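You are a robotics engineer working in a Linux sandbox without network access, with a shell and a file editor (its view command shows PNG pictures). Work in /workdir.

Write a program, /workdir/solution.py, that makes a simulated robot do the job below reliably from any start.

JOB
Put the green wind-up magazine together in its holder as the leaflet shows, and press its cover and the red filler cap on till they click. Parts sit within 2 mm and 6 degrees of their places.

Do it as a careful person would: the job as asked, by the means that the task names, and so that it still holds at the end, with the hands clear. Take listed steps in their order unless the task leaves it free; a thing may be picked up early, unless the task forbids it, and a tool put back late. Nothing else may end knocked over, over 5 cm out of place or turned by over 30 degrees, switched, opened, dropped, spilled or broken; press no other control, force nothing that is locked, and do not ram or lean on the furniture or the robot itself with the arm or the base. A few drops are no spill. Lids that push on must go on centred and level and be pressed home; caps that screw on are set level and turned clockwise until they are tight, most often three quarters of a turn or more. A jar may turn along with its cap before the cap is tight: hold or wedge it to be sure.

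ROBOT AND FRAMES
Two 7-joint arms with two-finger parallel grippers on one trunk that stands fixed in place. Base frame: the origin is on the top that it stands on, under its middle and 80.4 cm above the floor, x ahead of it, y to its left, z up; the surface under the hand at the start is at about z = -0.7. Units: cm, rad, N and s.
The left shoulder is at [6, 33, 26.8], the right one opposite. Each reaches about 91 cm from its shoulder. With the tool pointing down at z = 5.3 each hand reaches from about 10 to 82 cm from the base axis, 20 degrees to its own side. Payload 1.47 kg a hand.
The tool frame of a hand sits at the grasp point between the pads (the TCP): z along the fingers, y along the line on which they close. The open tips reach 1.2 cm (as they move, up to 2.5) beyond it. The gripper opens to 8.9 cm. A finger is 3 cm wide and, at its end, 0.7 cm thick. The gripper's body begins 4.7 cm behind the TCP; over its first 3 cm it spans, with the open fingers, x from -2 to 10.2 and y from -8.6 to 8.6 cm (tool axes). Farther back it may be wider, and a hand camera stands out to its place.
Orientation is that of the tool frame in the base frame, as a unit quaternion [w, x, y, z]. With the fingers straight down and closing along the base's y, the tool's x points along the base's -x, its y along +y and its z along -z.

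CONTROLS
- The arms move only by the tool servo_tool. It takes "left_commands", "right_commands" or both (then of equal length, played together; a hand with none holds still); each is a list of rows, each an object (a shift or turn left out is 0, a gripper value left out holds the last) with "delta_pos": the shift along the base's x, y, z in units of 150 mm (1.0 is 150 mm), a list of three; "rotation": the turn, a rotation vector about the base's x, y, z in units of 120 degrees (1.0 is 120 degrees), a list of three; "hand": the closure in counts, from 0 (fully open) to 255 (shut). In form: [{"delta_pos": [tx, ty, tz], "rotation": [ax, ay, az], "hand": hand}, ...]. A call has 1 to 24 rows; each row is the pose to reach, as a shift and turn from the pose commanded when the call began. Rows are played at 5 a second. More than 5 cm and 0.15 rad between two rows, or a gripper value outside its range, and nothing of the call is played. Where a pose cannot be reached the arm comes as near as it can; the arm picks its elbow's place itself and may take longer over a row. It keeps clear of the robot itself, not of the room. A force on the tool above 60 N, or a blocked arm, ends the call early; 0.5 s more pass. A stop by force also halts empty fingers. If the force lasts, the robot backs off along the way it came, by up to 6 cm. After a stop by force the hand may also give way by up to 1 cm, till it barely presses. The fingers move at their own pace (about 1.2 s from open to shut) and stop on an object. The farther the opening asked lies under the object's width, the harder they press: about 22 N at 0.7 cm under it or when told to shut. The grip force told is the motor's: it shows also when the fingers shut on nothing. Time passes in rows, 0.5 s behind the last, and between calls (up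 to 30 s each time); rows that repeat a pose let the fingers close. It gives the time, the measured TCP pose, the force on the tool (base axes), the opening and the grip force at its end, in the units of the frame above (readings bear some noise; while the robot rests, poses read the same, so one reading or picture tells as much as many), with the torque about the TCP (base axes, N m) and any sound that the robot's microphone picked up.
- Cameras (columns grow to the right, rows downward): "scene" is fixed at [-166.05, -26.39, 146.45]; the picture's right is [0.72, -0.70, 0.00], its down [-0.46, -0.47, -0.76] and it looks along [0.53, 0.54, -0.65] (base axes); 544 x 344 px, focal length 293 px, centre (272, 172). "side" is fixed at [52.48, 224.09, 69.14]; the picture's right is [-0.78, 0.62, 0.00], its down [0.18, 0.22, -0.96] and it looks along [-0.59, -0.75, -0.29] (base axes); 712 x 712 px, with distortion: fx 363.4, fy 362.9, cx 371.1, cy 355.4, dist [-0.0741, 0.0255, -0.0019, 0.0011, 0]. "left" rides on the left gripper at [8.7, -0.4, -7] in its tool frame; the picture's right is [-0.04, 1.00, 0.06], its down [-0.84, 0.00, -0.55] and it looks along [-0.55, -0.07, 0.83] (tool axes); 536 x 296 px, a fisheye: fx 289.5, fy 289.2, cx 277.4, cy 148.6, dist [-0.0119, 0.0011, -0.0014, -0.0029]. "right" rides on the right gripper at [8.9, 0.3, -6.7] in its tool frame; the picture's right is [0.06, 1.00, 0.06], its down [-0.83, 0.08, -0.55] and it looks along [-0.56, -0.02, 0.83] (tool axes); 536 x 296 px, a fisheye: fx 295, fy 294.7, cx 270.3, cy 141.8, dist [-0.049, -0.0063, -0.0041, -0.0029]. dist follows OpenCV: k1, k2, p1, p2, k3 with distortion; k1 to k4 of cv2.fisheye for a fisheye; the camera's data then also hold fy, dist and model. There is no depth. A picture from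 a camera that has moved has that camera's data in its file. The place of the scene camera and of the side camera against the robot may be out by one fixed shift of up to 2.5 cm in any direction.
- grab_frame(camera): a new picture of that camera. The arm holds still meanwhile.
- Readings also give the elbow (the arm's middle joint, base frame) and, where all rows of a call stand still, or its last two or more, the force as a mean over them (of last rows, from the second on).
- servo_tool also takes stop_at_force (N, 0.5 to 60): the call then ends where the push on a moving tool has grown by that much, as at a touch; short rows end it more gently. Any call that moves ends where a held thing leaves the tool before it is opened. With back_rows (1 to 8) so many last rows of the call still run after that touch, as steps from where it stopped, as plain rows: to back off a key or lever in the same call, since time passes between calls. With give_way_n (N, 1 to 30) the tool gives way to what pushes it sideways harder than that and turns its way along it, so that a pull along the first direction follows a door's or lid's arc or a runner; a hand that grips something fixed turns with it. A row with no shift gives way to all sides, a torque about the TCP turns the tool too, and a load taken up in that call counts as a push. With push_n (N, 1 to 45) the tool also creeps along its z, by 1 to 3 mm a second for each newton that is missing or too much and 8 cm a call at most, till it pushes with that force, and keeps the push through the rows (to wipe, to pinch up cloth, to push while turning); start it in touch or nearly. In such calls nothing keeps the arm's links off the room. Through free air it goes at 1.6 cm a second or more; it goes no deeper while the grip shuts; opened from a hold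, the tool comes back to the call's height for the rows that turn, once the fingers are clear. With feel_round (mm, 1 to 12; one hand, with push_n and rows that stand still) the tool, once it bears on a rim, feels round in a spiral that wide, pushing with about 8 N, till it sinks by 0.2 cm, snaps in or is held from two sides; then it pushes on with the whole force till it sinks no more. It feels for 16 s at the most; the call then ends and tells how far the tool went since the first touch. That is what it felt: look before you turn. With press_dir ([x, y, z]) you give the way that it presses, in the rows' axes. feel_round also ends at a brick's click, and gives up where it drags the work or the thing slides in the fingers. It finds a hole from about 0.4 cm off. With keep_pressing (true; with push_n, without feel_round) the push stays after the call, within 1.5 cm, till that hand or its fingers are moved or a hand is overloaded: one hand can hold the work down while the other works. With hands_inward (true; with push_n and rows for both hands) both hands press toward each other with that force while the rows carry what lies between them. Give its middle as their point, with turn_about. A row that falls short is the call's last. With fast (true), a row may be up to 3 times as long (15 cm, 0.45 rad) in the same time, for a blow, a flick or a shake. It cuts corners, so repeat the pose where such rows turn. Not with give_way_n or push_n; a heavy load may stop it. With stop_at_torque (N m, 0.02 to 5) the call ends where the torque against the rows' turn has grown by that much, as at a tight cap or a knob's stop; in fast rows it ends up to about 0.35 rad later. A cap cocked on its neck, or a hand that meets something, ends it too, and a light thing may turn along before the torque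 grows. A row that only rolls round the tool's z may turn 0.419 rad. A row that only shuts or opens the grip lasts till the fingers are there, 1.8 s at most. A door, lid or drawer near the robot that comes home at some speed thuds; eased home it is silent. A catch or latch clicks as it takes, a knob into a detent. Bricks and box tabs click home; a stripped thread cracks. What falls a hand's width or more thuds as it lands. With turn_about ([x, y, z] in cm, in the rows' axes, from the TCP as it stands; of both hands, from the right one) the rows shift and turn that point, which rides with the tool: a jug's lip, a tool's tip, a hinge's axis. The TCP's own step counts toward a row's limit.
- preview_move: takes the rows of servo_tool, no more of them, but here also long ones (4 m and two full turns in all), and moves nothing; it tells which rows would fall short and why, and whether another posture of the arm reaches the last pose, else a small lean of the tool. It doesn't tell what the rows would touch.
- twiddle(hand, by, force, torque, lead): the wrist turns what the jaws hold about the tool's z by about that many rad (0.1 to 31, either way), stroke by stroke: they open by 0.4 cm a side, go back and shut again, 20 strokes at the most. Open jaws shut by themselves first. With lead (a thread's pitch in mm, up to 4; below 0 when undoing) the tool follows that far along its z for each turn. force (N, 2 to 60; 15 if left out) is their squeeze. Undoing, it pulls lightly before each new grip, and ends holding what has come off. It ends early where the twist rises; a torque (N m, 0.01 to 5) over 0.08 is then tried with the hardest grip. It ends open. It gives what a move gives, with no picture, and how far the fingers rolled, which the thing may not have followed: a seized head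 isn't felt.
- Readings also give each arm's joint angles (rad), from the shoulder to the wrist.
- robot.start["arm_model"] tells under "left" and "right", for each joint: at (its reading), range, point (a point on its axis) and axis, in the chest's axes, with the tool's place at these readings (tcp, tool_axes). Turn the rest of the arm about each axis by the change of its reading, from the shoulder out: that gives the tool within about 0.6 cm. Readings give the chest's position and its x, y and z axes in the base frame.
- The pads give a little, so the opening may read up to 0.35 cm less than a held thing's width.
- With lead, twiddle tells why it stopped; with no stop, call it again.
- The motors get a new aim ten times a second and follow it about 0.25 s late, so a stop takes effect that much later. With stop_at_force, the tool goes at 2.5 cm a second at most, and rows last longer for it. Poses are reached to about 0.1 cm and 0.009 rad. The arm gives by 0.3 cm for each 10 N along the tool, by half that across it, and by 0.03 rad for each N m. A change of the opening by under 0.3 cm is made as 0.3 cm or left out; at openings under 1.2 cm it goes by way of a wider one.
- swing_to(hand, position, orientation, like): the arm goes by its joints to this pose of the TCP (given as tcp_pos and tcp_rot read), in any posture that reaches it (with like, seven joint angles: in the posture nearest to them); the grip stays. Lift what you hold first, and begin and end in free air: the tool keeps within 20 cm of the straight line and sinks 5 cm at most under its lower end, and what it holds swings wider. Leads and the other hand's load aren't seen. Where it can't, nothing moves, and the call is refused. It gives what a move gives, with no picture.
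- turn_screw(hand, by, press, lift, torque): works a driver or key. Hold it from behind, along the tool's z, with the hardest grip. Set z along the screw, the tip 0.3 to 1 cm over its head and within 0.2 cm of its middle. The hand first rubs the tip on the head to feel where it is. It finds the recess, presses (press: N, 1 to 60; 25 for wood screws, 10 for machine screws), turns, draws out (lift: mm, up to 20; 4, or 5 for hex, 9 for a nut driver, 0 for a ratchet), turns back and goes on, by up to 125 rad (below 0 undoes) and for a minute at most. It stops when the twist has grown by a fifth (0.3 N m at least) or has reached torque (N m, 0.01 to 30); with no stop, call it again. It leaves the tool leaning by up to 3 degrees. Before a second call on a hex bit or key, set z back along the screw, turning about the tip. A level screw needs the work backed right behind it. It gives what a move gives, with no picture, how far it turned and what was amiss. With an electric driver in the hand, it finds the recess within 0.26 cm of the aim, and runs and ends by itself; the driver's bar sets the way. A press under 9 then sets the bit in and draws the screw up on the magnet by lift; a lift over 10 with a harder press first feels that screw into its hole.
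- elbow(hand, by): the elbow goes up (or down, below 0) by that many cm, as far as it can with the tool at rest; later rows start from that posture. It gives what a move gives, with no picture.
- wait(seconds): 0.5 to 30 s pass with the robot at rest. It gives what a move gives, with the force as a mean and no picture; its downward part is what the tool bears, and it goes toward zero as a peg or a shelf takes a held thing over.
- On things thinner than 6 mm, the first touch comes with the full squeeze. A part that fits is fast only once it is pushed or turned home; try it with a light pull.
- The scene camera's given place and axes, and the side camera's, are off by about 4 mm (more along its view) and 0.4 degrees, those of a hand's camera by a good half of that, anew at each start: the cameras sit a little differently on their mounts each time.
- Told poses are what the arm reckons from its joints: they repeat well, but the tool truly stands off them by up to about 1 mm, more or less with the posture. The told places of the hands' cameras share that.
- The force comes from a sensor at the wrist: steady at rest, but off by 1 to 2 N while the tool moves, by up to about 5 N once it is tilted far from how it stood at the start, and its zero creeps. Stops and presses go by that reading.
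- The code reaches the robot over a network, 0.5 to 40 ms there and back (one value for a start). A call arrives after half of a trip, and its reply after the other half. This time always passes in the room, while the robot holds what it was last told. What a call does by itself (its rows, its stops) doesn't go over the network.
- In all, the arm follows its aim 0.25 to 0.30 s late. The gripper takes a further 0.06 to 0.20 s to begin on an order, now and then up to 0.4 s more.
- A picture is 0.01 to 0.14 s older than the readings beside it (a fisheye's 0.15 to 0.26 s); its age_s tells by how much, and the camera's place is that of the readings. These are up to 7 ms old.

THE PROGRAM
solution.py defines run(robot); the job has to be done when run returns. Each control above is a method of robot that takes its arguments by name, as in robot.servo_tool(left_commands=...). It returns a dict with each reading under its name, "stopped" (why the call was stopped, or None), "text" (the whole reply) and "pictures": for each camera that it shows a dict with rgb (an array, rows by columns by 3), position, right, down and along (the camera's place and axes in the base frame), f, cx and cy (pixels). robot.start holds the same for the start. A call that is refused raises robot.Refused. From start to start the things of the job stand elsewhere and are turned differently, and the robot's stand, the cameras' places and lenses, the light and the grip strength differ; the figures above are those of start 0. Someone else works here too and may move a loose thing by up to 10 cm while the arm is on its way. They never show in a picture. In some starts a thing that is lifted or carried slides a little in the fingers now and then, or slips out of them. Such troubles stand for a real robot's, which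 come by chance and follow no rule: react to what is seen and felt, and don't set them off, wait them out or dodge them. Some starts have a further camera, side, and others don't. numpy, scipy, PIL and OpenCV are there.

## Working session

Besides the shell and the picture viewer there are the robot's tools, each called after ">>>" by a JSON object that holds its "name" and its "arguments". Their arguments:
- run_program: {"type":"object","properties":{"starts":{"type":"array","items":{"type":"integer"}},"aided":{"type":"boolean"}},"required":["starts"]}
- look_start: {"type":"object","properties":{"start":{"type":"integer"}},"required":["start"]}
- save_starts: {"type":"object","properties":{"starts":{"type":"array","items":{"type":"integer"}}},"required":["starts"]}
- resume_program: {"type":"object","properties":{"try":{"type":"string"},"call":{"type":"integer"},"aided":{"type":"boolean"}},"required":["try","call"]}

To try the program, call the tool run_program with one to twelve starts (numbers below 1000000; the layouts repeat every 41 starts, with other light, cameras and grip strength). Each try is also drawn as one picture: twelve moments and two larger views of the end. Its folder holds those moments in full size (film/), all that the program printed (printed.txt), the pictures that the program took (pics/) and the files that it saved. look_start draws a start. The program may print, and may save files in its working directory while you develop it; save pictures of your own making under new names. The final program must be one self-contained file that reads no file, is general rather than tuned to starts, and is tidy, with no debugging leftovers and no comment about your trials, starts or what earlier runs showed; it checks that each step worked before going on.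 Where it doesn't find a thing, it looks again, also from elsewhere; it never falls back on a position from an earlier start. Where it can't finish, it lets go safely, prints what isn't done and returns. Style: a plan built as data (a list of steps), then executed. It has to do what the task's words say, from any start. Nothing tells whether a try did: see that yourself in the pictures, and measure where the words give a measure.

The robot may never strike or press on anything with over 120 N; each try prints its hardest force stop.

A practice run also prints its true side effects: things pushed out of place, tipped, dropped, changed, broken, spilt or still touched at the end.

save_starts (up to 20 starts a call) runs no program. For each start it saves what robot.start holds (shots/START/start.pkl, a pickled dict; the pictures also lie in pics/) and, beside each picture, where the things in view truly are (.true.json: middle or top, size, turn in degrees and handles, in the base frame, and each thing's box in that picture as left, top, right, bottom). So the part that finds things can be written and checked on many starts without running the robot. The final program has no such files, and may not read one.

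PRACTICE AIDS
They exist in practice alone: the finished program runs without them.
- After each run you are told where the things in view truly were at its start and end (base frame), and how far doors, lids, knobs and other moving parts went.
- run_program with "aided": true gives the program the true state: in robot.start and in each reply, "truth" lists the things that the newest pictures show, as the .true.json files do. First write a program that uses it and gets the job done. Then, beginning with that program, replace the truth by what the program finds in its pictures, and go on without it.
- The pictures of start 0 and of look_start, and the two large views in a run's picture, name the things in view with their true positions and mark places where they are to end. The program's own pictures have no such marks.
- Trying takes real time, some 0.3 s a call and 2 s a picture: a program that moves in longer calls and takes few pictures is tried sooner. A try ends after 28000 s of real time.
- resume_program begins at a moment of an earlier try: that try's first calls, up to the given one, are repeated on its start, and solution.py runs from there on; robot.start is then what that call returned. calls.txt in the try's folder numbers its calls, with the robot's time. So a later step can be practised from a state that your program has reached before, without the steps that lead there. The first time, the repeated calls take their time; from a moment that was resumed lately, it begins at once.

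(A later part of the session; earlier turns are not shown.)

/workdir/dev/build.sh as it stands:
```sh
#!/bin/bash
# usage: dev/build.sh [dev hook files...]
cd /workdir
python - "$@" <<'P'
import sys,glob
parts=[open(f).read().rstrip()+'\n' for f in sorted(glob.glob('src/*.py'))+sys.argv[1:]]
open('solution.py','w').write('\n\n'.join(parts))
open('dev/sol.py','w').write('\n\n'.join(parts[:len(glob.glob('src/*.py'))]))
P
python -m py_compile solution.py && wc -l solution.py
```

>>> {"name": "run_program", "arguments": {"starts": [1003,1008,1012,1017,1021,1009], "aided": true}}

```text
start 1003: the program ran to its end; ended at 971 s after 610 calls; force stops 0; side effects: none; picture: runs/033_start1003/film.png
truly, at the start (base frame, cm): winding wheel middle [20.2, 23.4, 0.4], turned -25.0 degrees; spring drum middle [8.8, -2.8, 0.4], turned -138.0 degrees; idler gear middle [16.4, 6.0, 0.4], turned 144.0 degrees; feed gear middle [15.0, -17.2, 0.4], turned -91.0 degrees; orange feed tube middle [29.4, -19.3, 0.4], turned -25.0 degrees; ballast weight middle [19.0, -0.9, 0.4], turned -69.0 degrees; green magazine cover middle [40.8, 0.8, 0.2], turned -129.0 degrees; red filler cap middle [23.7, 29.2, 0.2], turned -160.0 degrees; yellow pellet bottle middle [44.5, 40.1, 6.3], turned 122.0 degrees; green magazine shell middle [27.9, 7.0, 1.4], turned -93.0 degrees; magazine leaflet middle [61.0, 7.3, 13.2], turned -90.0 degrees; brass thumb nut middle [25.4, -38.0, 4.8], turned -93.0 degrees; wooden roof middle [18.6, 47.0, 1.3], turned -3.0 degrees
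truly, at the end (base frame, cm): winding wheel middle [28.2, 14.5, 1.6], turned 45.0 degrees; spring drum middle [28.0, 10.7, 1.6], turned -19.0 degrees; idler gear middle [26.6, 7.9, 1.6], turned 126.0 degrees; feed gear middle [27.8, 5.6, 1.6], turned 10.0 degrees; orange feed tube middle [29.3, 0.7, 1.6], turned -93.0 degrees; ballast weight middle [26.6, 1.3, 1.6], turned -93.0 degrees; green magazine cover middle [27.8, 7.0, 2.2], turned -93.0 degrees; red filler cap middle [27.4, 1.6, 3.5], turned 122.0 degrees
The magazine is assembled.

start 1008: the program ran to its end; ended at 845 s after 505 calls; force stops 0; side effects: none; picture: runs/033_start1008/film.png
truly, at the start (base frame, cm): winding wheel middle [33.7, 2.7, 0.3], turned -102.0 degrees; spring drum middle [16.9, 19.8, 0.3], turned -84.0 degrees; idler gear middle [26.2, 13.5, 0.3], turned 155.0 degrees; feed gear middle [33.0, 16.4, 0.3], turned -150.0 degrees; orange feed tube middle [32.9, -8.8, 0.3], turned 63.0 degrees; ballast weight middle [21.4, 33.4, 0.3], turned -7.0 degrees; green magazine cover middle [23.4, -16.2, 0.2], turned -88.0 degrees; red filler cap middle [6.5, 6.4, 0.2], turned 32.0 degrees; magazine leaflet middle [48.3, 10.4, 12.4], turned -88.0 degrees; green magazine shell middle [20.4, 7.9, 1.3], turned -85.0 degrees; yellow pellet bottle middle [48.8, 45.9, 6.0], turned -133.0 degrees; brass thumb nut middle [24.4, -39.7, 4.7], turned -85.0 degrees; pen pot middle [29.6, 48.9, 4.1], turned -15.0 degrees; loader leaflet middle [57.4, -42.7, 12.4], turned -85.0 degrees
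truly, at the end (base frame, cm): spring drum middle [20.1, 11.0, 1.5], turned 114.0 degrees; orange feed tube middle [22.5, 2.6, 1.5], turned -85.0 degrees; ballast weight middle [20.1, 2.8, 1.5], turned -85.0 degrees; green magazine cover middle [20.4, 7.8, 2.1], turned -85.0 degrees; red filler cap middle [20.7, 3.1, 3.4], turned -52.0 degrees
The magazine is assembled.

start 1012: the program ran to its end; ended at 1567 s after 854 calls; force stops 0; side effects: none; picture: runs/033_start1012/film.png
truly, at the start (base frame, cm): winding wheel middle [15.7, 1.5, 0.5], turned 128.0 degrees; spring drum middle [20.7, 42.5, 0.5], turned -9.0 degrees; idler gear middle [12.1, 22.1, 0.5], turned -18.0 degrees; feed gear middle [31.9, 11.6, 0.5], turned 56.0 degrees; orange feed tube middle [26.2, -7.8, 0.5], turned -14.0 degrees; ballast weight middle [25.1, 36.3, 0.5], turned 89.0 degrees; green magazine cover middle [41.2, 7.1, 0.4], turned -90.0 degrees; red filler cap middle [19.9, 23.1, 0.3], turned 139.0 degrees; magazine leaflet middle [54.9, 13.8, 12.3], turned -87.0 degrees; green magazine shell middle [23.6, 9.7, 1.4], turned -86.0 degrees; brass thumb nut middle [26.1, -36.1, 4.6], turned -86.0 degrees
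truly, at the end (base frame, cm): winding wheel middle [23.1, 16.5, 1.6], turned 133.0 degrees; feed gear middle [23.6, 8.4, 1.6], turned 59.0 degrees; orange feed tube middle [25.6, 4.1, 1.6], turned -86.0 degrees; ballast weight middle [23.1, 4.4, 1.6], turned 94.0 degrees; green magazine cover middle [23.6, 9.7, 2.2], turned -86.0 degrees; red filler cap middle [23.7, 4.7, 3.4], turned -37.0 degrees
The magazine is assembled.

start 1017: the program ran to its end; ended at 838 s after 537 calls; force stops 0; side effects: none; picture: runs/033_start1017/film.png
truly, at the start (base frame, cm): winding wheel middle [31.0, 1.3, 0.6], turned 170.0 degrees; spring drum middle [28.5, 31.9, 0.6], turned 63.0 degrees; idler gear middle [35.0, 24.1, 0.6], turned -145.0 degrees; feed gear middle [32.2, -14.7, 0.6], turned -128.0 degrees; orange feed tube middle [32.0, 15.1, 0.6], turned 165.0 degrees; ballast weight middle [10.2, 41.2, 0.6], turned -105.0 degrees; green magazine cover middle [40.6, 10.7, 0.5], turned 99.0 degrees; red filler cap middle [11.6, 5.1, 0.5], turned -172.0 degrees; magazine leaflet middle [58.8, 10.2, 14.9], turned -90.0 degrees; pen pot middle [51.3, 50.9, 4.9], turned 9.0 degrees; wooden roof middle [8.2, 56.4, 1.8], turned 7.0 degrees; green magazine shell middle [22.6, 10.0, 1.6], turned -90.0 degrees
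truly, at the end (base frame, cm): winding wheel middle [22.6, 17.1, 1.8], turned -167.0 degrees; spring drum middle [22.7, 13.5, 1.8], turned 64.0 degrees; orange feed tube middle [24.4, 4.1, 1.8], turned -90.0 degrees; ballast weight middle [21.8, 4.5, 1.8], turned -90.0 degrees; green magazine cover middle [22.7, 10.0, 2.4], turned -90.0 degrees; red filler cap middle [22.5, 4.8, 3.6], turned -157.0 degrees
The magazine is assembled.

start 1021: the program ran to its end; ended at 788 s after 462 calls; force stops 0; side effects: none; picture: runs/033_start1021/film.png
truly, at the start (base frame, cm): winding wheel middle [21.2, -6.1, 0.3], turned -107.0 degrees; spring drum middle [7.1, 16.7, 0.3], turned 43.0 degrees; idler gear middle [31.7, 26.3, 0.3], turned -176.0 degrees; feed gear middle [5.9, 24.9, 0.3], turned -94.0 degrees; orange feed tube middle [10.9, 10.7, 0.3], turned 26.0 degrees; ballast weight middle [20.8, 32.3, 0.3], turned -150.0 degrees; green magazine cover middle [32.3, -9.6, 0.2], turned -95.0 degrees; red filler cap middle [34.3, 5.6, 0.2], turned -176.0 degrees; magazine leaflet middle [56.6, 11.4, 14.3], turned -85.0 degrees; green magazine shell middle [21.5, 8.1, 1.3], turned -85.0 degrees; pen pot middle [41.9, 50.6, 4.5], turned 160.0 degrees; yellow pellet bottle middle [58.8, 50.4, 6.5], turned -138.0 degrees
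truly, at the end (base frame, cm): winding wheel middle [20.8, 15.5, 1.5], turned -101.0 degrees; spring drum middle [21.2, 11.7, 1.5], turned -148.0 degrees; idler gear middle [20.2, 8.8, 1.5], turned -171.0 degrees; feed gear middle [21.6, 6.8, 1.5], turned -13.0 degrees; orange feed tube middle [23.8, 2.3, 1.5], turned -85.0 degrees; ballast weight middle [21.1, 2.5, 1.5], turned 95.0 degrees; green magazine cover middle [21.5, 8.2, 2.1], turned -85.0 degrees; red filler cap middle [21.8, 2.9, 3.4], turned -161.0 degrees
The magazine is assembled.

start 1009: the program ran to its end; ended at 671 s after 421 calls; force stops 0; side effects: none; picture: runs/033_start1009/film.png
truly, at the start (base frame, cm): winding wheel middle [24.3, 22.0, 0.7], turned 180.0 degrees; spring drum middle [39.8, 17.5, 0.7], turned 28.0 degrees; idler gear middle [31.6, 35.8, 0.7], turned -11.0 degrees; feed gear middle [23.6, 26.4, 0.7], turned 84.0 degrees; orange feed tube middle [41.6, 13.1, 0.7], turned -171.0 degrees; ballast weight middle [11.3, 8.6, 0.8], turned -121.0 degrees; green magazine cover middle [40.9, -0.9, 0.6], turned -73.0 degrees; red filler cap middle [23.8, 1.9, 0.6], turned -159.0 degrees; magazine leaflet middle [60.1, 9.4, 12.8], turned -80.0 degrees; yellow pellet bottle middle [68.4, 43.0, 7.0], turned 19.0 degrees; green magazine shell middle [30.0, 9.7, 1.7], turned -87.0 degrees; wooden roof middle [11.8, 49.0, 2.1], turned -4.0 degrees
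truly, at the end (base frame, cm): winding wheel middle [29.6, 16.6, 1.9], turned 167.0 degrees; spring drum middle [29.8, 13.0, 1.9], turned 19.0 degrees; idler gear middle [28.8, 10.4, 1.9], turned -146.0 degrees; feed gear middle [30.0, 8.4, 1.9], turned 85.0 degrees; orange feed tube middle [31.9, 4.0, 1.9], turned -88.0 degrees; ballast weight middle [29.4, 4.4, 1.9], turned -87.0 degrees; green magazine cover middle [29.9, 9.7, 2.5], turned -87.0 degrees; red filler cap middle [30.0, 4.6, 3.6], turned 113.0 degrees
The magazine is assembled.
```

```bash
cd /workdir && python dev/rep.py 033 2>&1 | cut -c1-260 | head -70; for d in runs/033_*; do echo $d; cat $d/printed.txt | cut -c1-200 | head -12; done
```

```text
1003(L19) calls 602 t 971.2 cpu 74 MB 251 relays 5 ref 8 | re is no way to wheel. re is no way to feed .x3 feed is not where it was seen. The magazine is assembled.
1008(L24) calls 504 t 844.5 cpu 76 MB 247 relays 2 ref 1 | ballast was not found. The magazine is assembled.
1009(L25) calls 421 t 671.2 cpu 41 MB 251 relays 0 ref 0 | slide0.95 slide0.20 The magazine is assembled.
1012(L28) calls 854 t 1567.0 cpu 253 MB 253 relays 7 ref 0 | SLIPx4 idler is not in fingers.x2 tube is not in fingers. cover is not in fingers. cover was not found. on+0.47 slide0.50 The magazine is assembled.
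1017(L33) calls 537 t 838.4 cpu 63 MB 252 relays 2 ref 0 | SLIPx2 idler is not in fingers. feed is not in fingers. ballast is not where it was seen. slide0.25 weight 0.01,-0.19,0.01 yaw -0 The magazine is assembled.
1021(L37) calls 462 t 787.6 cpu 68 MB 248 relays 3 ref 0 | idler+1.58 tube+0.42 slide0.35x2 on+0.25 in+0.24 The magazine is assembled.
runs/033_start1003
The magazine is assembled.
runs/033_start1008
The magazine is assembled.
runs/033_start1009
The magazine is assembled.
runs/033_start1012
The magazine is assembled.
runs/033_start1017
The magazine is assembled.
runs/033_start1021
The magazine is assembled.
```

```bash
cd /workdir && cat src/i_job.py
```

```text
# ---------------------------------------------------------------- assembling

@dataclass
class Seat:
    """A part's place in the shell's frame, and how the fingers fit in beside it there."""
    at: tuple
    depth: float               # of the finger tips under the part's top
    slack: float               # a part that stops higher than this has missed its seat
    grips: tuple = ((0, 0),)   # headings of the fingers' width, and offsets along it
    proud: float = 0.0         # how much higher it rests till it is pressed home
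    lead: float = 0.0          # how far in front of its stop it is lowered, to be pushed back against that

    def goal(self, size):
        return Pose(np.add(self.at, (self.lead, 0, 0)) * size[[0, 0, 1]], np.eye(3))


SEATS = {
    SHELL: Seat((0, 0, 0), -0.05, 0.17),
    DRUM: Seat((*PINS[1], BED), 0.8, 1.2, ((0, 0), (-0.7, 0))),
    WHEEL: Seat((*PINS[0], BED), 0.9, 1.2, ((0, 0), (0.6, -0.55), (-0.6, -0.55))),
    IDLER: Seat((*PINS[2], BED), 0.8, 1.2, ((-0.4, 0.55),)),
    FEED: Seat((*PINS[3], BED), 0.8, 1.2, ((0.5, 0), (1.1, 0.55), (-0.1, 0.55))),
    TUBE: Seat((5.82, 1.75, BED), 0.95, 0.3, lead=0.15),
    BALLAST: Seat((5.48, -0.85, BED), 0.8, 0.3, ((np.pi / 2, 0),)),
    COVER: Seat((0, -0.04, RIM), 1.3, 0.22, proud=0.2),
    CAP: Seat((*FILLER_HOLE, RIM + COVER.top - 0.36), 0.85, 0.6, ((0, 0), (np.pi / 2, 0)), proud=0.2)}
NUDGES = ((0, -0.08), (0.1, 0), (0, 0.08), (-0.1, 0), (0.18, -0.05), (-0.18, -0.05), (0.16, 0.08))
# Leans of the hand that takes a toppled part, the turns that it can make from there, and the most room that each counts for.
RIGHTINGS = ((0.95, 1.57, np.inf), (0.65, 1.57, 2.0), (0.35, 1.3, 1.2), (0.01, 1.15, 0.9), (-0.4, 0, 0.5), (-0.8, 0, 0.4))
WIDE_PLAY, CLOSE_PLAY = 1.4, 0.55  # of the open fingers round a part, on the bench and in the magazine


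@dataclass
class Grip(Pose):
    """The tool's pose in a part's frame, and the width between the fingers."""
    width: float


@dataclass
class Move:
    """A part's move; the goal is in the holder's frame."""
    arm: Arm
    part: Thing
    grip: Grip
    goal: Pose
    into_seat: bool

    @property
    def held(self):
        """The part where the fingers now have it."""
        return self.part.moved_to(self.arm.pose.carry(self.grip.inverse()))


def width_across(part, axes, solids=1):
    """The width of the part's first solids between the fingers of a tool that has these axes in the part's frame."""
    way = np.abs(axes[:2, 1]).argmax()
    return -2 * min(solid.low[way] for solid in part.shape.solids[:solids]) * part.state[SCALE]


def tip_height(tool, opening):
    """The height of the lowest corner of the finger tips."""
    return tool.world(tip_reach(opening) * UP)[2] - abs(tool.axes[2, :2]) @ (1.5, opening / 2)


def hang(part, grip, tool):
    """How far the held part or a finger tip hangs under the TCP of the tool."""
    return tool.position[2] - min(tip_height(tool, grip.width), part.moved_to(tool.carry(grip.inverse())).underside())


def hand_height(tool):
    """The height of the lowest point of the gripper's body and camera."""
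    return (hand_spheres(tool, 0) @ (0, 0, 1, -1)).min()


def top_grip(part, heading, depth, offset=0.0, pitch=0.0):
    """The grip with the middle of the tips' edge `depth` under the part's top."""
    axes = tool_axes(heading, pitch)
    tips, width = np.r_[offset * axes[:2, 0], (part.shape.top - depth) * part.state[STRETCH]], width_across(part, axes)
    return Grip(tips - tip_reach(width) * axes[:, 2], axes, width)


def deep_grip(part, heading, off_centre, pitch):
    """The size of the patch held, and the grip, with the tips as deep as the bench and a round part's disc allow."""
    shape, edge = part.shape, np.linspace(-1.5, 1.5, 61)
    flat = 0.03 if shape.turns == ROUND else min(1.5, width_across(part, tool_axes(heading + np.pi / 2)) / 2)
    offset = off_centre * (1.1 + flat)
    along, rise = (offset + edge) * np.cos(pitch), edge * np.sin(pitch)
    ground = np.full(len(edge), 0.3)
    if shape.turns == ROUND:
        hub, disc = shape.solids[:2]
        ground[along ** 2 < 1.2 * (disc.radius ** 2 - hub.radius ** 2)] = disc.high[2] + 0.17
    depth = shape.top - (ground - rise).max()
    patch = min(depth - rise[abs(along) <= flat].min(), flat + along[-1], flat - along[0])
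    return patch, top_grip(part, heading, depth, offset, pitch)


def any_grips(part):
    """All grips on the part's top, leaning ones too. Each comes with its worth, and the part's pose on a place on the bench."""
    headings = {ROUND: 24, 2: 4, 1: 2 if part.shape is COVER else 4}[part.shape.turns]
    headings, upright = 2 * np.pi * np.arange(headings) / headings, Pose(np.zeros(3), np.eye(3))
    for pitch, off_centre, heading in product((0, 0.25, -0.25, -0.5, 0.5, 0.75), (0, 0.5, -0.5, 1, -1), headings):
        patch, grip = deep_grip(part, heading, off_centre, pitch)
        if patch > 0.3:
            yield 4 * patch, grip, upright
    for offset, heading in product((0, 0.55, -0.55), headings):
        yield np.inf, top_grip(part, heading, SEATS[part.shape].depth, offset), upright
    if part.shape is COVER:  # beside the holder, a finger has to stay over its plate and between its blocks
        for offset, heading in product((0, 1.5, -1.5, 3, -3, 4.5, -4.5), headings):
            yield 0.8, top_grip(part, heading, COVER.top - PLATE - 0.16, offset), upright


def righting_grips(part):
    """Grips on a toppled part, across a level axis about which the hand can then turn it toward its next better lie.

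    Each comes with its worth, and with the part's pose over a place on the bench after that turn.
    """
    if not part.toppled:
        return
    shape, axes = part.shape, part.pose.axes
    way, held = np.cross(axes[:, 2], UP), shape.solids[:2][-1]
    if shape.turns < ROUND:
        hinges = np.outer((1, -1), axes[:, int(abs(axes[2, 0]) > 0.7)])
    else:
        hinges = COMPASS[::6] @ axes[:, :2].T if part.tilt > 2.9 else [unit(way)]
    needed = part.tilt - max(tilt for tilt in shape.tilts if tilt < part.tilt - 0.5)
    centre = part.world((held.low + held.high) / 2 * UP)
    for (lean, swing, worth), clear, hinge, side in product(RIGHTINGS, (0.2, 0.6), hinges, (1, -1)):
        down = turn(-lean * hinge) @ unit(hinge[2] * hinge - UP)
        width = np.cross(side * hinge, down)
        offset = min((centre[2] - part.underside() - clear + 0.4 * down[2]) / abs(width[2]) - 1.5, 0.6)
        if hinge @ way < -0.25 or offset < -1.4:
            continue
        tool = Pose(centre - offset * np.sign(width[2]) * width, np.c_[width, side * hinge, down])
        grip = part.pose.inverse().carry(tool)
        opening = width_across(part, grip.axes, solids=2)
        grip = Grip(grip.backed_off(tip_reach(opening) - 0.4).position, grip.axes, opening)
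        tool = Pose(np.zeros(3), turn(min(swing, needed) * hinge) @ axes).carry(grip)
        tool = tool.at_height(hang(part, grip, tool))
        if hand_height(tool) > 0.5:
            yield worth + 0.2 - clear, grip, tool.carry(grip.inverse())


def rough_grips(part):
    """Grips from above on a toppled part, however it lies; they serve to fetch it out of a corner."""
    if not part.toppled:
        return
    lie = Pose((part.position[2] - part.underside()) * UP, part.pose.axes)
    points = part.spheres()[:, :3] - part.middle
    for pitch, heading, offset in product((0, 0.25, -0.25, -0.5, 0.5), np.radians(np.arange(0, 360, 15)), (0, 0.7, -0.7)):
        axes = tool_axes(heading, pitch)
        across = points @ axes[:, 1]
        tips = part.middle + (across.min() + across.max()) / 2 * axes[:, 1] + offset * axes[:, 0]
        tips[2] = max(part.underside() + 0.25 + 1.5 * abs(axes[2, 0]), tips[2] - 0.7)
        grip = part.pose.inverse().carry(Pose(tips, axes).backed_off(tip_reach(0)))
        if np.ptp(across) < 4.5:
            yield 0.45 - 0.05 * np.ptp(across) - 0.2 * abs(offset), Grip(grip.position, grip.axes, np.ptp(across)), lie


class Job(Bench):
    """The steps of the assembly."""

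    def __init__(self, robot):
        super().__init__(robot)
        self.carrying = None
        self.clicks_before = {}

    @property
    def clicks(self):
        return sum(arm.clicks for arm in self.arms)

    @property
    def carry_level(self):
        """The height at which a part's foot passes over the magazine."""
        return self.shell.world((RIM + COVER.top if COVER in self.fitted else BED + DRUM.top) * UP)[2] + 1.1

    def play(self, pose):
        return CLOSE_PLAY if self.holder.covers(pose.position, 2) else WIDE_PLAY

    def room_to_grip(self, arm, part, pose, grip):
        """The room that arm and fingers have to take or leave the part in that pose."""
        tool, opening = pose.carry(grip), grip.width + self.play(pose)
        tips = tip_spheres(tool, opening)
        if hand_height(tool) < self.level + 0.4 or tip_height(tool, grip.width) < self.ground(pose) - 0.1:
            return -np.inf
        if self.holder.hides(np.vstack([tips, tip_spheres(tool, grip.width)])[:, :3] - 0.25 * UP, tool.position + 50 * UP, 0.2).any():
            return -np.inf
        room = self.space.room_at(arm, [tool, tool.shifted(4 * UP), tool.backed_off(9)], opening)
        if part.toppled and room > -np.inf:
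            _, _, _, _, roll, bend, _ = arm.posture(tool)
            room = min(room, max(0.3, 1 + 5 * bend * np.cos(roll)))  # a straight wrist cannot turn freely
        near = [other.spheres() for other in self.others(part.shape)
                if room > -np.inf and np.linalg.norm(other.position - pose.position) < 25]
        if not near:
            return room
        gap = gap_between(np.vstack([tips, hand_spheres(tool, opening)]), np.vstack(near))
        return min(room, max(6 * gap, gap))

    def seat_grips(self, part):
        """For either arm and way round: the room at the part's seat, the arm, and the grip that fits in best there."""
        def offers(arm):
            for (pitch, worth), (heading, offset) in product(LEANS.items(), seat.grips):
                grip = top_grip(part, heading + flip * np.pi, seat.depth - 1.2 * abs(pitch), offset * (-1) ** flip, pitch)
                tool = self.holder.pose.carry(seat.goal(part.size)).carry(grip)
                yield min(worth, self.space.room_at(arm, [tool, tool.shifted(3 * UP)], grip.width)), grip

        seat, grips = SEATS[part.shape], []
        for arm, flip in product(self.arms, (0, 1)):
            if arm is not self.too_far:
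                grips.append(self.choose(offers, [arm]))
        return grips

    def direct_move(self, part, grips):
        """The room, the arm and the move with which the part is best taken by one of these grips and seated."""
        def offers(arm):
            for seat_room, _, grip in (entry for entry in grips if entry[1] is arm):
                twist = arm.polar(self.holder.pose.carry(goal).carry(grip))[3]
                for same in sorted(alike, key=lambda same: abs(arm.polar(same.pose.carry(grip))[3] - twist)):
                    room = self.room_to_grip(arm, part, same.pose, grip)
                    yield min(room, seat_room), Move(arm, same, grip, goal, True)
                    if room >= AMPLE:
                        break

        goal, turns = SEATS[part.shape].goal(part.size), part.shape.turns
        alike = [part.moved_to(part.pose.turned(2 * np.pi * step / turns)) for step in range(turns)]
        return self.choose(offers)

    def best_grip(self, part, grips):
        """The room, the arm, and the grip and later lie with which the part is best taken."""
        return self.choose(lambda arm: ((min(worth, self.room_to_grip(arm, part, part.pose, grip)), (grip, lie))
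                                        for worth, grip, lie in grips))

    def best_move(self, part):
        """Straight into the seat if there is room for that; else to a place on the bench from which there is."""
        def room_onward(there, landed):
            if part.toppled and landed.tilt > part.tilt - 0.1:
                return self.best_grip(landed, list(righting_grips(landed)))[0] - 1
            return self.direct_move(there, grips)[0]

        room, move, grips = -np.inf, None, self.seat_grips(part.moved_to(self.holder.pose))
        if not self.perched(part.pose):
            room, _, move = self.direct_move(part, grips)
        other_grips = [*righting_grips(part), *any_grips(part), *rough_grips(part)] if room < 0.9 else []
        reach, arm, choice = self.best_grip(part, other_grips)
        if reach > max(room + 0.3, -1):
            wanted = min(np.clip(reach, 0.8, 1.5), max(seat_room for seat_room, _, _ in grips))
            for there in self.free_places(part):
                if room + 0.3 >= wanted:
                    break
                grip, goal = choice[0], there.pose.carry(choice[1])
                spare = min(wanted, self.room_to_grip(arm, part, goal, grip))
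                if spare > room + 0.3:
                    spare = min(spare, room_onward(there, part.moved_to(goal)))
                if spare > room + 0.3:
                    room, move = spare, Move(arm, part, grip, self.holder.pose.inverse().carry(goal), False)
        if room < -1:
            self.too_far = None
            self.lift_bars()
            raise Trouble(f"no hand has room to take the {part.shape.name}")
        return move

    def calibrate_cameras(self):
        moves = [self.direct_move(part, self.seat_grips(part)) for part in self.loose.values()]
        for arm in dict.fromkeys(arm for room, arm, _ in moves if room > 0):
            self.calibrate(arm)

    def check_hold(self):
        move = self.carrying
        if move.arm.opening < move.grip.width - 0.5:
            self.carrying = None
            self.loose[move.part.shape] = move.part.moved_to(move.held.pose.at_height(self.level))
            self.upset.add(move.part.shape)
            raise Trouble(f"the {move.part.shape.name} is not in the fingers")

    def sight_part(self, part, views):
        """Measures the part in the pictures that the hand takes on its way down to it."""
        around, expected = self.others(part.shape), part.moved_to(part.pose)
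        if len(views) == 1:
            measure(views, part, around)
        refine(views, part, around)
        # From close by the part lies in the hand's shadow.
        if support(views[-1:], part, around) < (0.18 if len(views) == 1 else 0.08):
            self.refuted.append(expected)
            raise Trouble(f"the {part.shape.name} is not where it was seen")

    def pick(self, move):
        arm, part = move.arm, move.part
        opening, views = move.grip.width + self.play(part.pose), []
        if self.holder.covers(part.middle, 1):
            self.upset.add(SHELL)
        arm.set_opening(opening)
        if not self.travel(arm, part.pose.carry(move.grip.backed_off(9))):
            raise Trouble(f"there is no way to the {part.shape.name}")
        for height in (3.0, 2.0):
            views.append(arm.look())
            self.sight_part(part, views)
            if not arm.slide(part.pose.carry(move.grip.backed_off(height)), 0.5, stop_at_force=6):
                arm.barred.append(part.pose.carry(move.grip))
                arm.slide(views[0].tool)
                raise Trouble(f"the hand could not get down to the {part.shape.name}")
        if arm.lower(part.pose.carry(move.grip), 0.0) < 0.3:
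            arm.set_opening(0)
        body = part.shape.solids[0]
        least = (body.high - body.low)[np.abs(move.grip.axes[:2, 1]).argmax()] * part.state[SCALE]
        if not (0.8 if part.toppled else least - 0.3) < arm.opening < move.grip.width + 0.3:
            arm.barred.append(part.pose.carry(move.grip))
            if arm.opening < 0.3:
                self.refuted.append(part)
            else:
                self.upset.add(part.shape)
            if part.shape not in self.upset:
                del self.loose[part.shape]
            arm.set_opening(max(opening, arm.opening + CLOSE_PLAY))
            raise Trouble(f"the fingers could not close on the {part.shape.name}")
        if move.into_seat:
            self.measure_grip(move)
        if not part.toppled and part.shape is not SHELL:
            self.upset.discard(part.shape)
        self.carrying, move.grip.width = move, arm.opening + 0.05
        self.lift(move)
        self.check_hold()

    def lift(self, move):
        move.arm.rise(self.carry_level + hang(move.part, move.grip, move.arm.aim), 1.0)

    def measure_grip(self, move):
        """Notes how the part lies in the fingers, which have squared it and centred it between them."""
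        view, part = move.arm.look(), move.part
        squared = view.tool.carry(move.grip.inverse())
        along = np.cross(view.tool.axes[:, 1], UP)
        position = squared.position + along * (along @ (part.position - squared.position))
        part.state[[X, Y, YAW]] = *position[:2], turn_between(np.eye(3), squared.axes)[2]
        fit([view], [part], part.free(0.02, X, Y), (3, 2, 1.5), self.others(part.shape))
        move.grip = Grip(part.pose.local(view.tool.position), part.pose.axes.T @ view.tool.axes, move.grip.width)
        self.loose[part.shape] = part

    def carry(self, move, tool):
        arrived = self.travel(move.arm, tool, move.grip.local(move.part.pose.local(move.part.spheres()[:, :3])))
        self.check_hold()
        if not arrived:
            raise Trouble(f"there is no way to carry the {move.part.shape.name}")

    def let_go(self, move):
        """Opens the fingers and leaves the part where it is."""
        self.loose[move.part.shape], self.carrying = move.held, None
        move.arm.set_opening(move.grip.width + self.play(move.held.pose))
        self.lift(move)

    def put_down(self, move, pose):
        tool = pose.carry(move.grip)
        self.carry(move, tool.at_height(self.carry_level + hang(move.part, move.grip, tool)))
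        higher = move.arm.lower(tool, 0.6, 1.0)
        self.check_hold()
        if higher > 1.2:
            raise Trouble(f"something lies where the {move.part.shape.name} was to go")
        self.let_go(move)
        self.loose[move.part.shape].merit = float(not move.part.toppled)

    def sight_holder(self, view, around):
        """Corrects the holder's place for the arm's error in its present posture."""
        things = [self.holder] if SHELL in self.loose else [self.holder, self.shell]
        fit([view], things, self.holder.free(0.1, X, Y) + self.holder.free(0.01, Z, YAW), (4, 3, 2, 1.5), around)

    def allow_for_slide(self, move, view):
        """Notes it if the part has slid down in the fingers."""
        held = move.held
        slide = max(np.arange(0, 1.0, 0.05), key=lambda slide: support([view], held.moved_to(held.pose.shifted(-slide * UP)), ()))
        if slide > 0.17:
            move.grip.position += slide * UP

    def line_up(self, move):
        """Brings the part over its seat, by way of a place from which the camera sees the shell."""
        def over_seat():
            return self.holder.pose.carry(move.goal).at_height(self.carry_level).carry(move.grip)

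        arm, shape = move.arm, move.part.shape
        asides = ((-2, 7.5, 0), (-2, -7.5, 0), (0, 0, 0)) if shape in (SHELL, COVER) else ((-4, 0, 0), (-2, 0, 0), (0, 0, 0))
        lookouts = [over_seat().shifted(over_seat().axes @ aside) for aside in asides]
        self.carry(move, max(lookouts, key=lambda pose: min(1.0, self.space.room_at(arm, [pose], arm.opening))))
        view = arm.look()
        self.allow_for_slide(move, view)
        self.sight_holder(view, [*self.others(shape), move.held])
        arm.slide(over_seat(), 1.0)
        self.check_hold()

    def insert(self, move):
        def goal():
            return self.holder.pose.carry(move.goal).carry(move.grip).shifted(seat.proud * UP)

        def short():
            self.check_hold()
            return arm.pose.position[2] > goal().position[2] + seat.slack and self.clicks == self.clicks_before[shape]

        arm, shape, seat = move.arm, move.part.shape, SEATS[move.part.shape]
        self.clicks_before[shape] = self.clicks
        arm.lower(goal(), 0.5, seat.slack)
        if short():
            self.allow_for_slide(move, arm.look())
        if short() and shape.turns == ROUND:
            arm.feel_round()
        for nudge in NUDGES:
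            if short():
                nudged = goal().shifted(self.holder.pose.axes[:, :2] @ nudge)
                arm.rise(arm.aim.position[2] + 0.3)
                arm.slide(nudged.at_height(arm.aim.position[2]))
                arm.lower(nudged, 0.5, np.inf)
        if short():
            self.upset.add(SHELL)
            raise Trouble(f"the {shape.name} did not go in")
        if seat.lead:
            arm.slide(arm.aim.shifted(-(seat.lead + 0.4) * self.holder.pose.axes[:, 0]), 0.04, stop_at_force=3.5)
        if seat.at[:2] in PINS:
            arm.slide(arm.aim.shifted(0.2 * UP))  # or the tips would wedge between the shell's lips as they open
        self.let_go(move)

    def check_seated(self, arm, shape):
        """Feels the height of the part's top, and sees where it lies."""
        seat = SEATS[shape]
        seated = Thing(shape, self.shell.world(np.array(seat.at)), self.holder.state[YAW], self.holder.size)
        higher = self.touch(arm, seated.world(shape.top * UP) + seat.proud * UP, 0.35)
        arm.slide(arm.aim.shifted(6 * UP), 1.0, opening=FULL_OPENING)
        view = arm.look()
        part = self.loose[shape] = seated.moved_to(seated.pose.shifted((higher + seat.proud) * UP))
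        self.sight_holder(view, self.things)
        refine([view], part, self.others(shape))
        off, merit = np.hypot(*(self.shell.local(part.position) - seat.at)[:2]), support([view], part, self.things)
        if not -0.3 < higher < 0.2 or merit < 0.1 or (merit > FAIR and off > 0.2):
            self.upset.add(shape)
            raise Trouble(f"the {shape.name} does not sit in its place")
        del self.loose[shape]
        self.fitted[shape] = seated

    def settle_shell(self):
        """Makes sure that the shell lies in the holder, and sets it back if it has come out along with a part."""
        for _ in range(5):
            shell = self.locate_shell()
            if shell.pose.apart(self.holder.pose) < 0.45:
                self.loose.pop(SHELL, None)
                self.upset.remove(SHELL)
                return
            room, arm, move = self.direct_move(shell, self.seat_grips(shell))
            if room < -1:
                break
            self.calibrate(arm)
            self.pick(move)
            self.line_up(move)
            goal = self.holder.pose.carry(move.grip)
            arm.lower(goal, 0.5)
            for blocks in (0.4, 0.2):  # it may rest on those at its sides, and then on the lower ones at its ends
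                self.check_hold()
                if arm.pose.position[2] > goal.position[2] + blocks:
                    arm.feel_round()
            self.let_go(move)
        raise Trouble("the shell does not lie in the holder")

    def seat(self, shape):
        """Takes the part to its seat, by way of a handier place if need be."""
        for _ in range(5):
            move = self.best_move(self.locate(shape))
            if move.into_seat and SHELL in self.upset and COVER not in self.fitted:
                self.settle_shell()
            if move.into_seat or move.arm in self.holder_for:
                self.calibrate(move.arm)
            if not self.perched(move.part.pose):
                move.part.state[[Z, ROLL, NOD]] = self.level, 0, 0
            self.pick(move)
            if move.into_seat:
                self.line_up(move)
                self.insert(move)
                self.check_seated(move.arm, shape)
                return
            self.put_down(move, self.holder.pose.carry(move.goal))
        raise Trouble(f"the {shape.name} could not be brought within reach of its seat")

    def press_home(self, shape):
        """Presses on the middle of the part till it clicks. One that would not click is first set on anew."""
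        if shape not in self.fitted:
            self.seat(shape)
        arm, top = self.working, self.fitted[shape].world(shape.top * UP)
        self.hover(arm, [top])
        higher = self.touch(arm, top, 0.5)
        for _ in range(3):
            arm.slide(arm.aim, rests=12, push_n=45, press_dir=[0, 0, -1])
            higher = self.touch(arm, top, 0.5)
            if self.clicks > self.clicks_before[shape]:
                break
        arm.rise(top[2] + 6)
        if self.clicks == self.clicks_before[shape]:
            self.loose[shape] = self.fitted.pop(shape)
            raise Trouble(f"the {shape.name} did not click")
        if higher > 0.3:
            raise Trouble(f"the {shape.name} clicked but stands too high")

    def recover(self):
        """Sets what is held down on the bench, and lifts the hand off the work."""
        move = self.carrying
        self.setbacks += 1
        if move:
            self.lift(move)
            places = (there.pose for there in self.free_places(move.held)
                      if self.room_to_grip(move.arm, move.part, there.pose, move.grip) >= 1.5)
            for pose in chain(islice(places, 3), [move.part.pose]):
                try:
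                    self.put_down(move, pose)
                except Trouble as trouble:
                    print(f"Setting it down: {trouble}.")
                if not self.carrying:
                    break
            else:
                move.arm.lower(move.arm.aim.at_height(self.level + move.grip.position[2]), 0.6)
                self.let_go(move)
        if self.working and self.working.aim.position[2] < self.level + 10:
            self.retreat(self.working, self.level + 11 - self.working.aim.position[2])


# ---------------------------------------------------------------- the plan

@dataclass
class Step:
    what: str
    action: callable
    arguments: tuple = ()
    tries: int = 2


PLAN = [
    Step("find the holder", Job.find_holder),
    Step("park the arms", Job.make_room),
    Step("survey the bench", Job.survey),
    Step("calibrate the cameras", Job.calibrate_cameras, tries=3),
    *[Step(f"seat the {shape.name}", Job.seat, (shape,), 10) for shape in (DRUM, WHEEL, IDLER, FEED, TUBE, BALLAST)],
    Step("lay the cover on", Job.seat, (COVER,), 10),
    Step("press the cover till it clicks", Job.press_home, (COVER,), 3),
    Step("set the filler cap in", Job.seat, (CAP,), 10),
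    Step("press the filler cap till it clicks", Job.press_home, (CAP,), 3),
]


def carry_out(job, step, robot):
    job.lift_bars()
    for _ in range(step.tries):
        try:
            step.action(job, *step.arguments)
            return True
        except (Trouble, robot.Refused) as trouble:
            print(f"Trying to {step.what}: {trouble}.")
            job.recover()
    return False


def run(robot):
    job, left = Job(robot), list(PLAN)
    while left and carry_out(job, left[0], robot):
        left.pop(0)
    job.withdraw(least=0.5)
    print("Not done: " + "; ".join(step.what for step in left) + "." if left else "The magazine is assembled.")
```

```bash
cd /workdir && dev/build.sh && rm -rf dev/src_034 && cp -r src dev/src_034 && grep -n "pickle\|truth\|open(" solution.py | head; df -h /workdir | tail -1
```

```text
2045 solution.py
/dev/vda        252G   14G   69G  17% /
```

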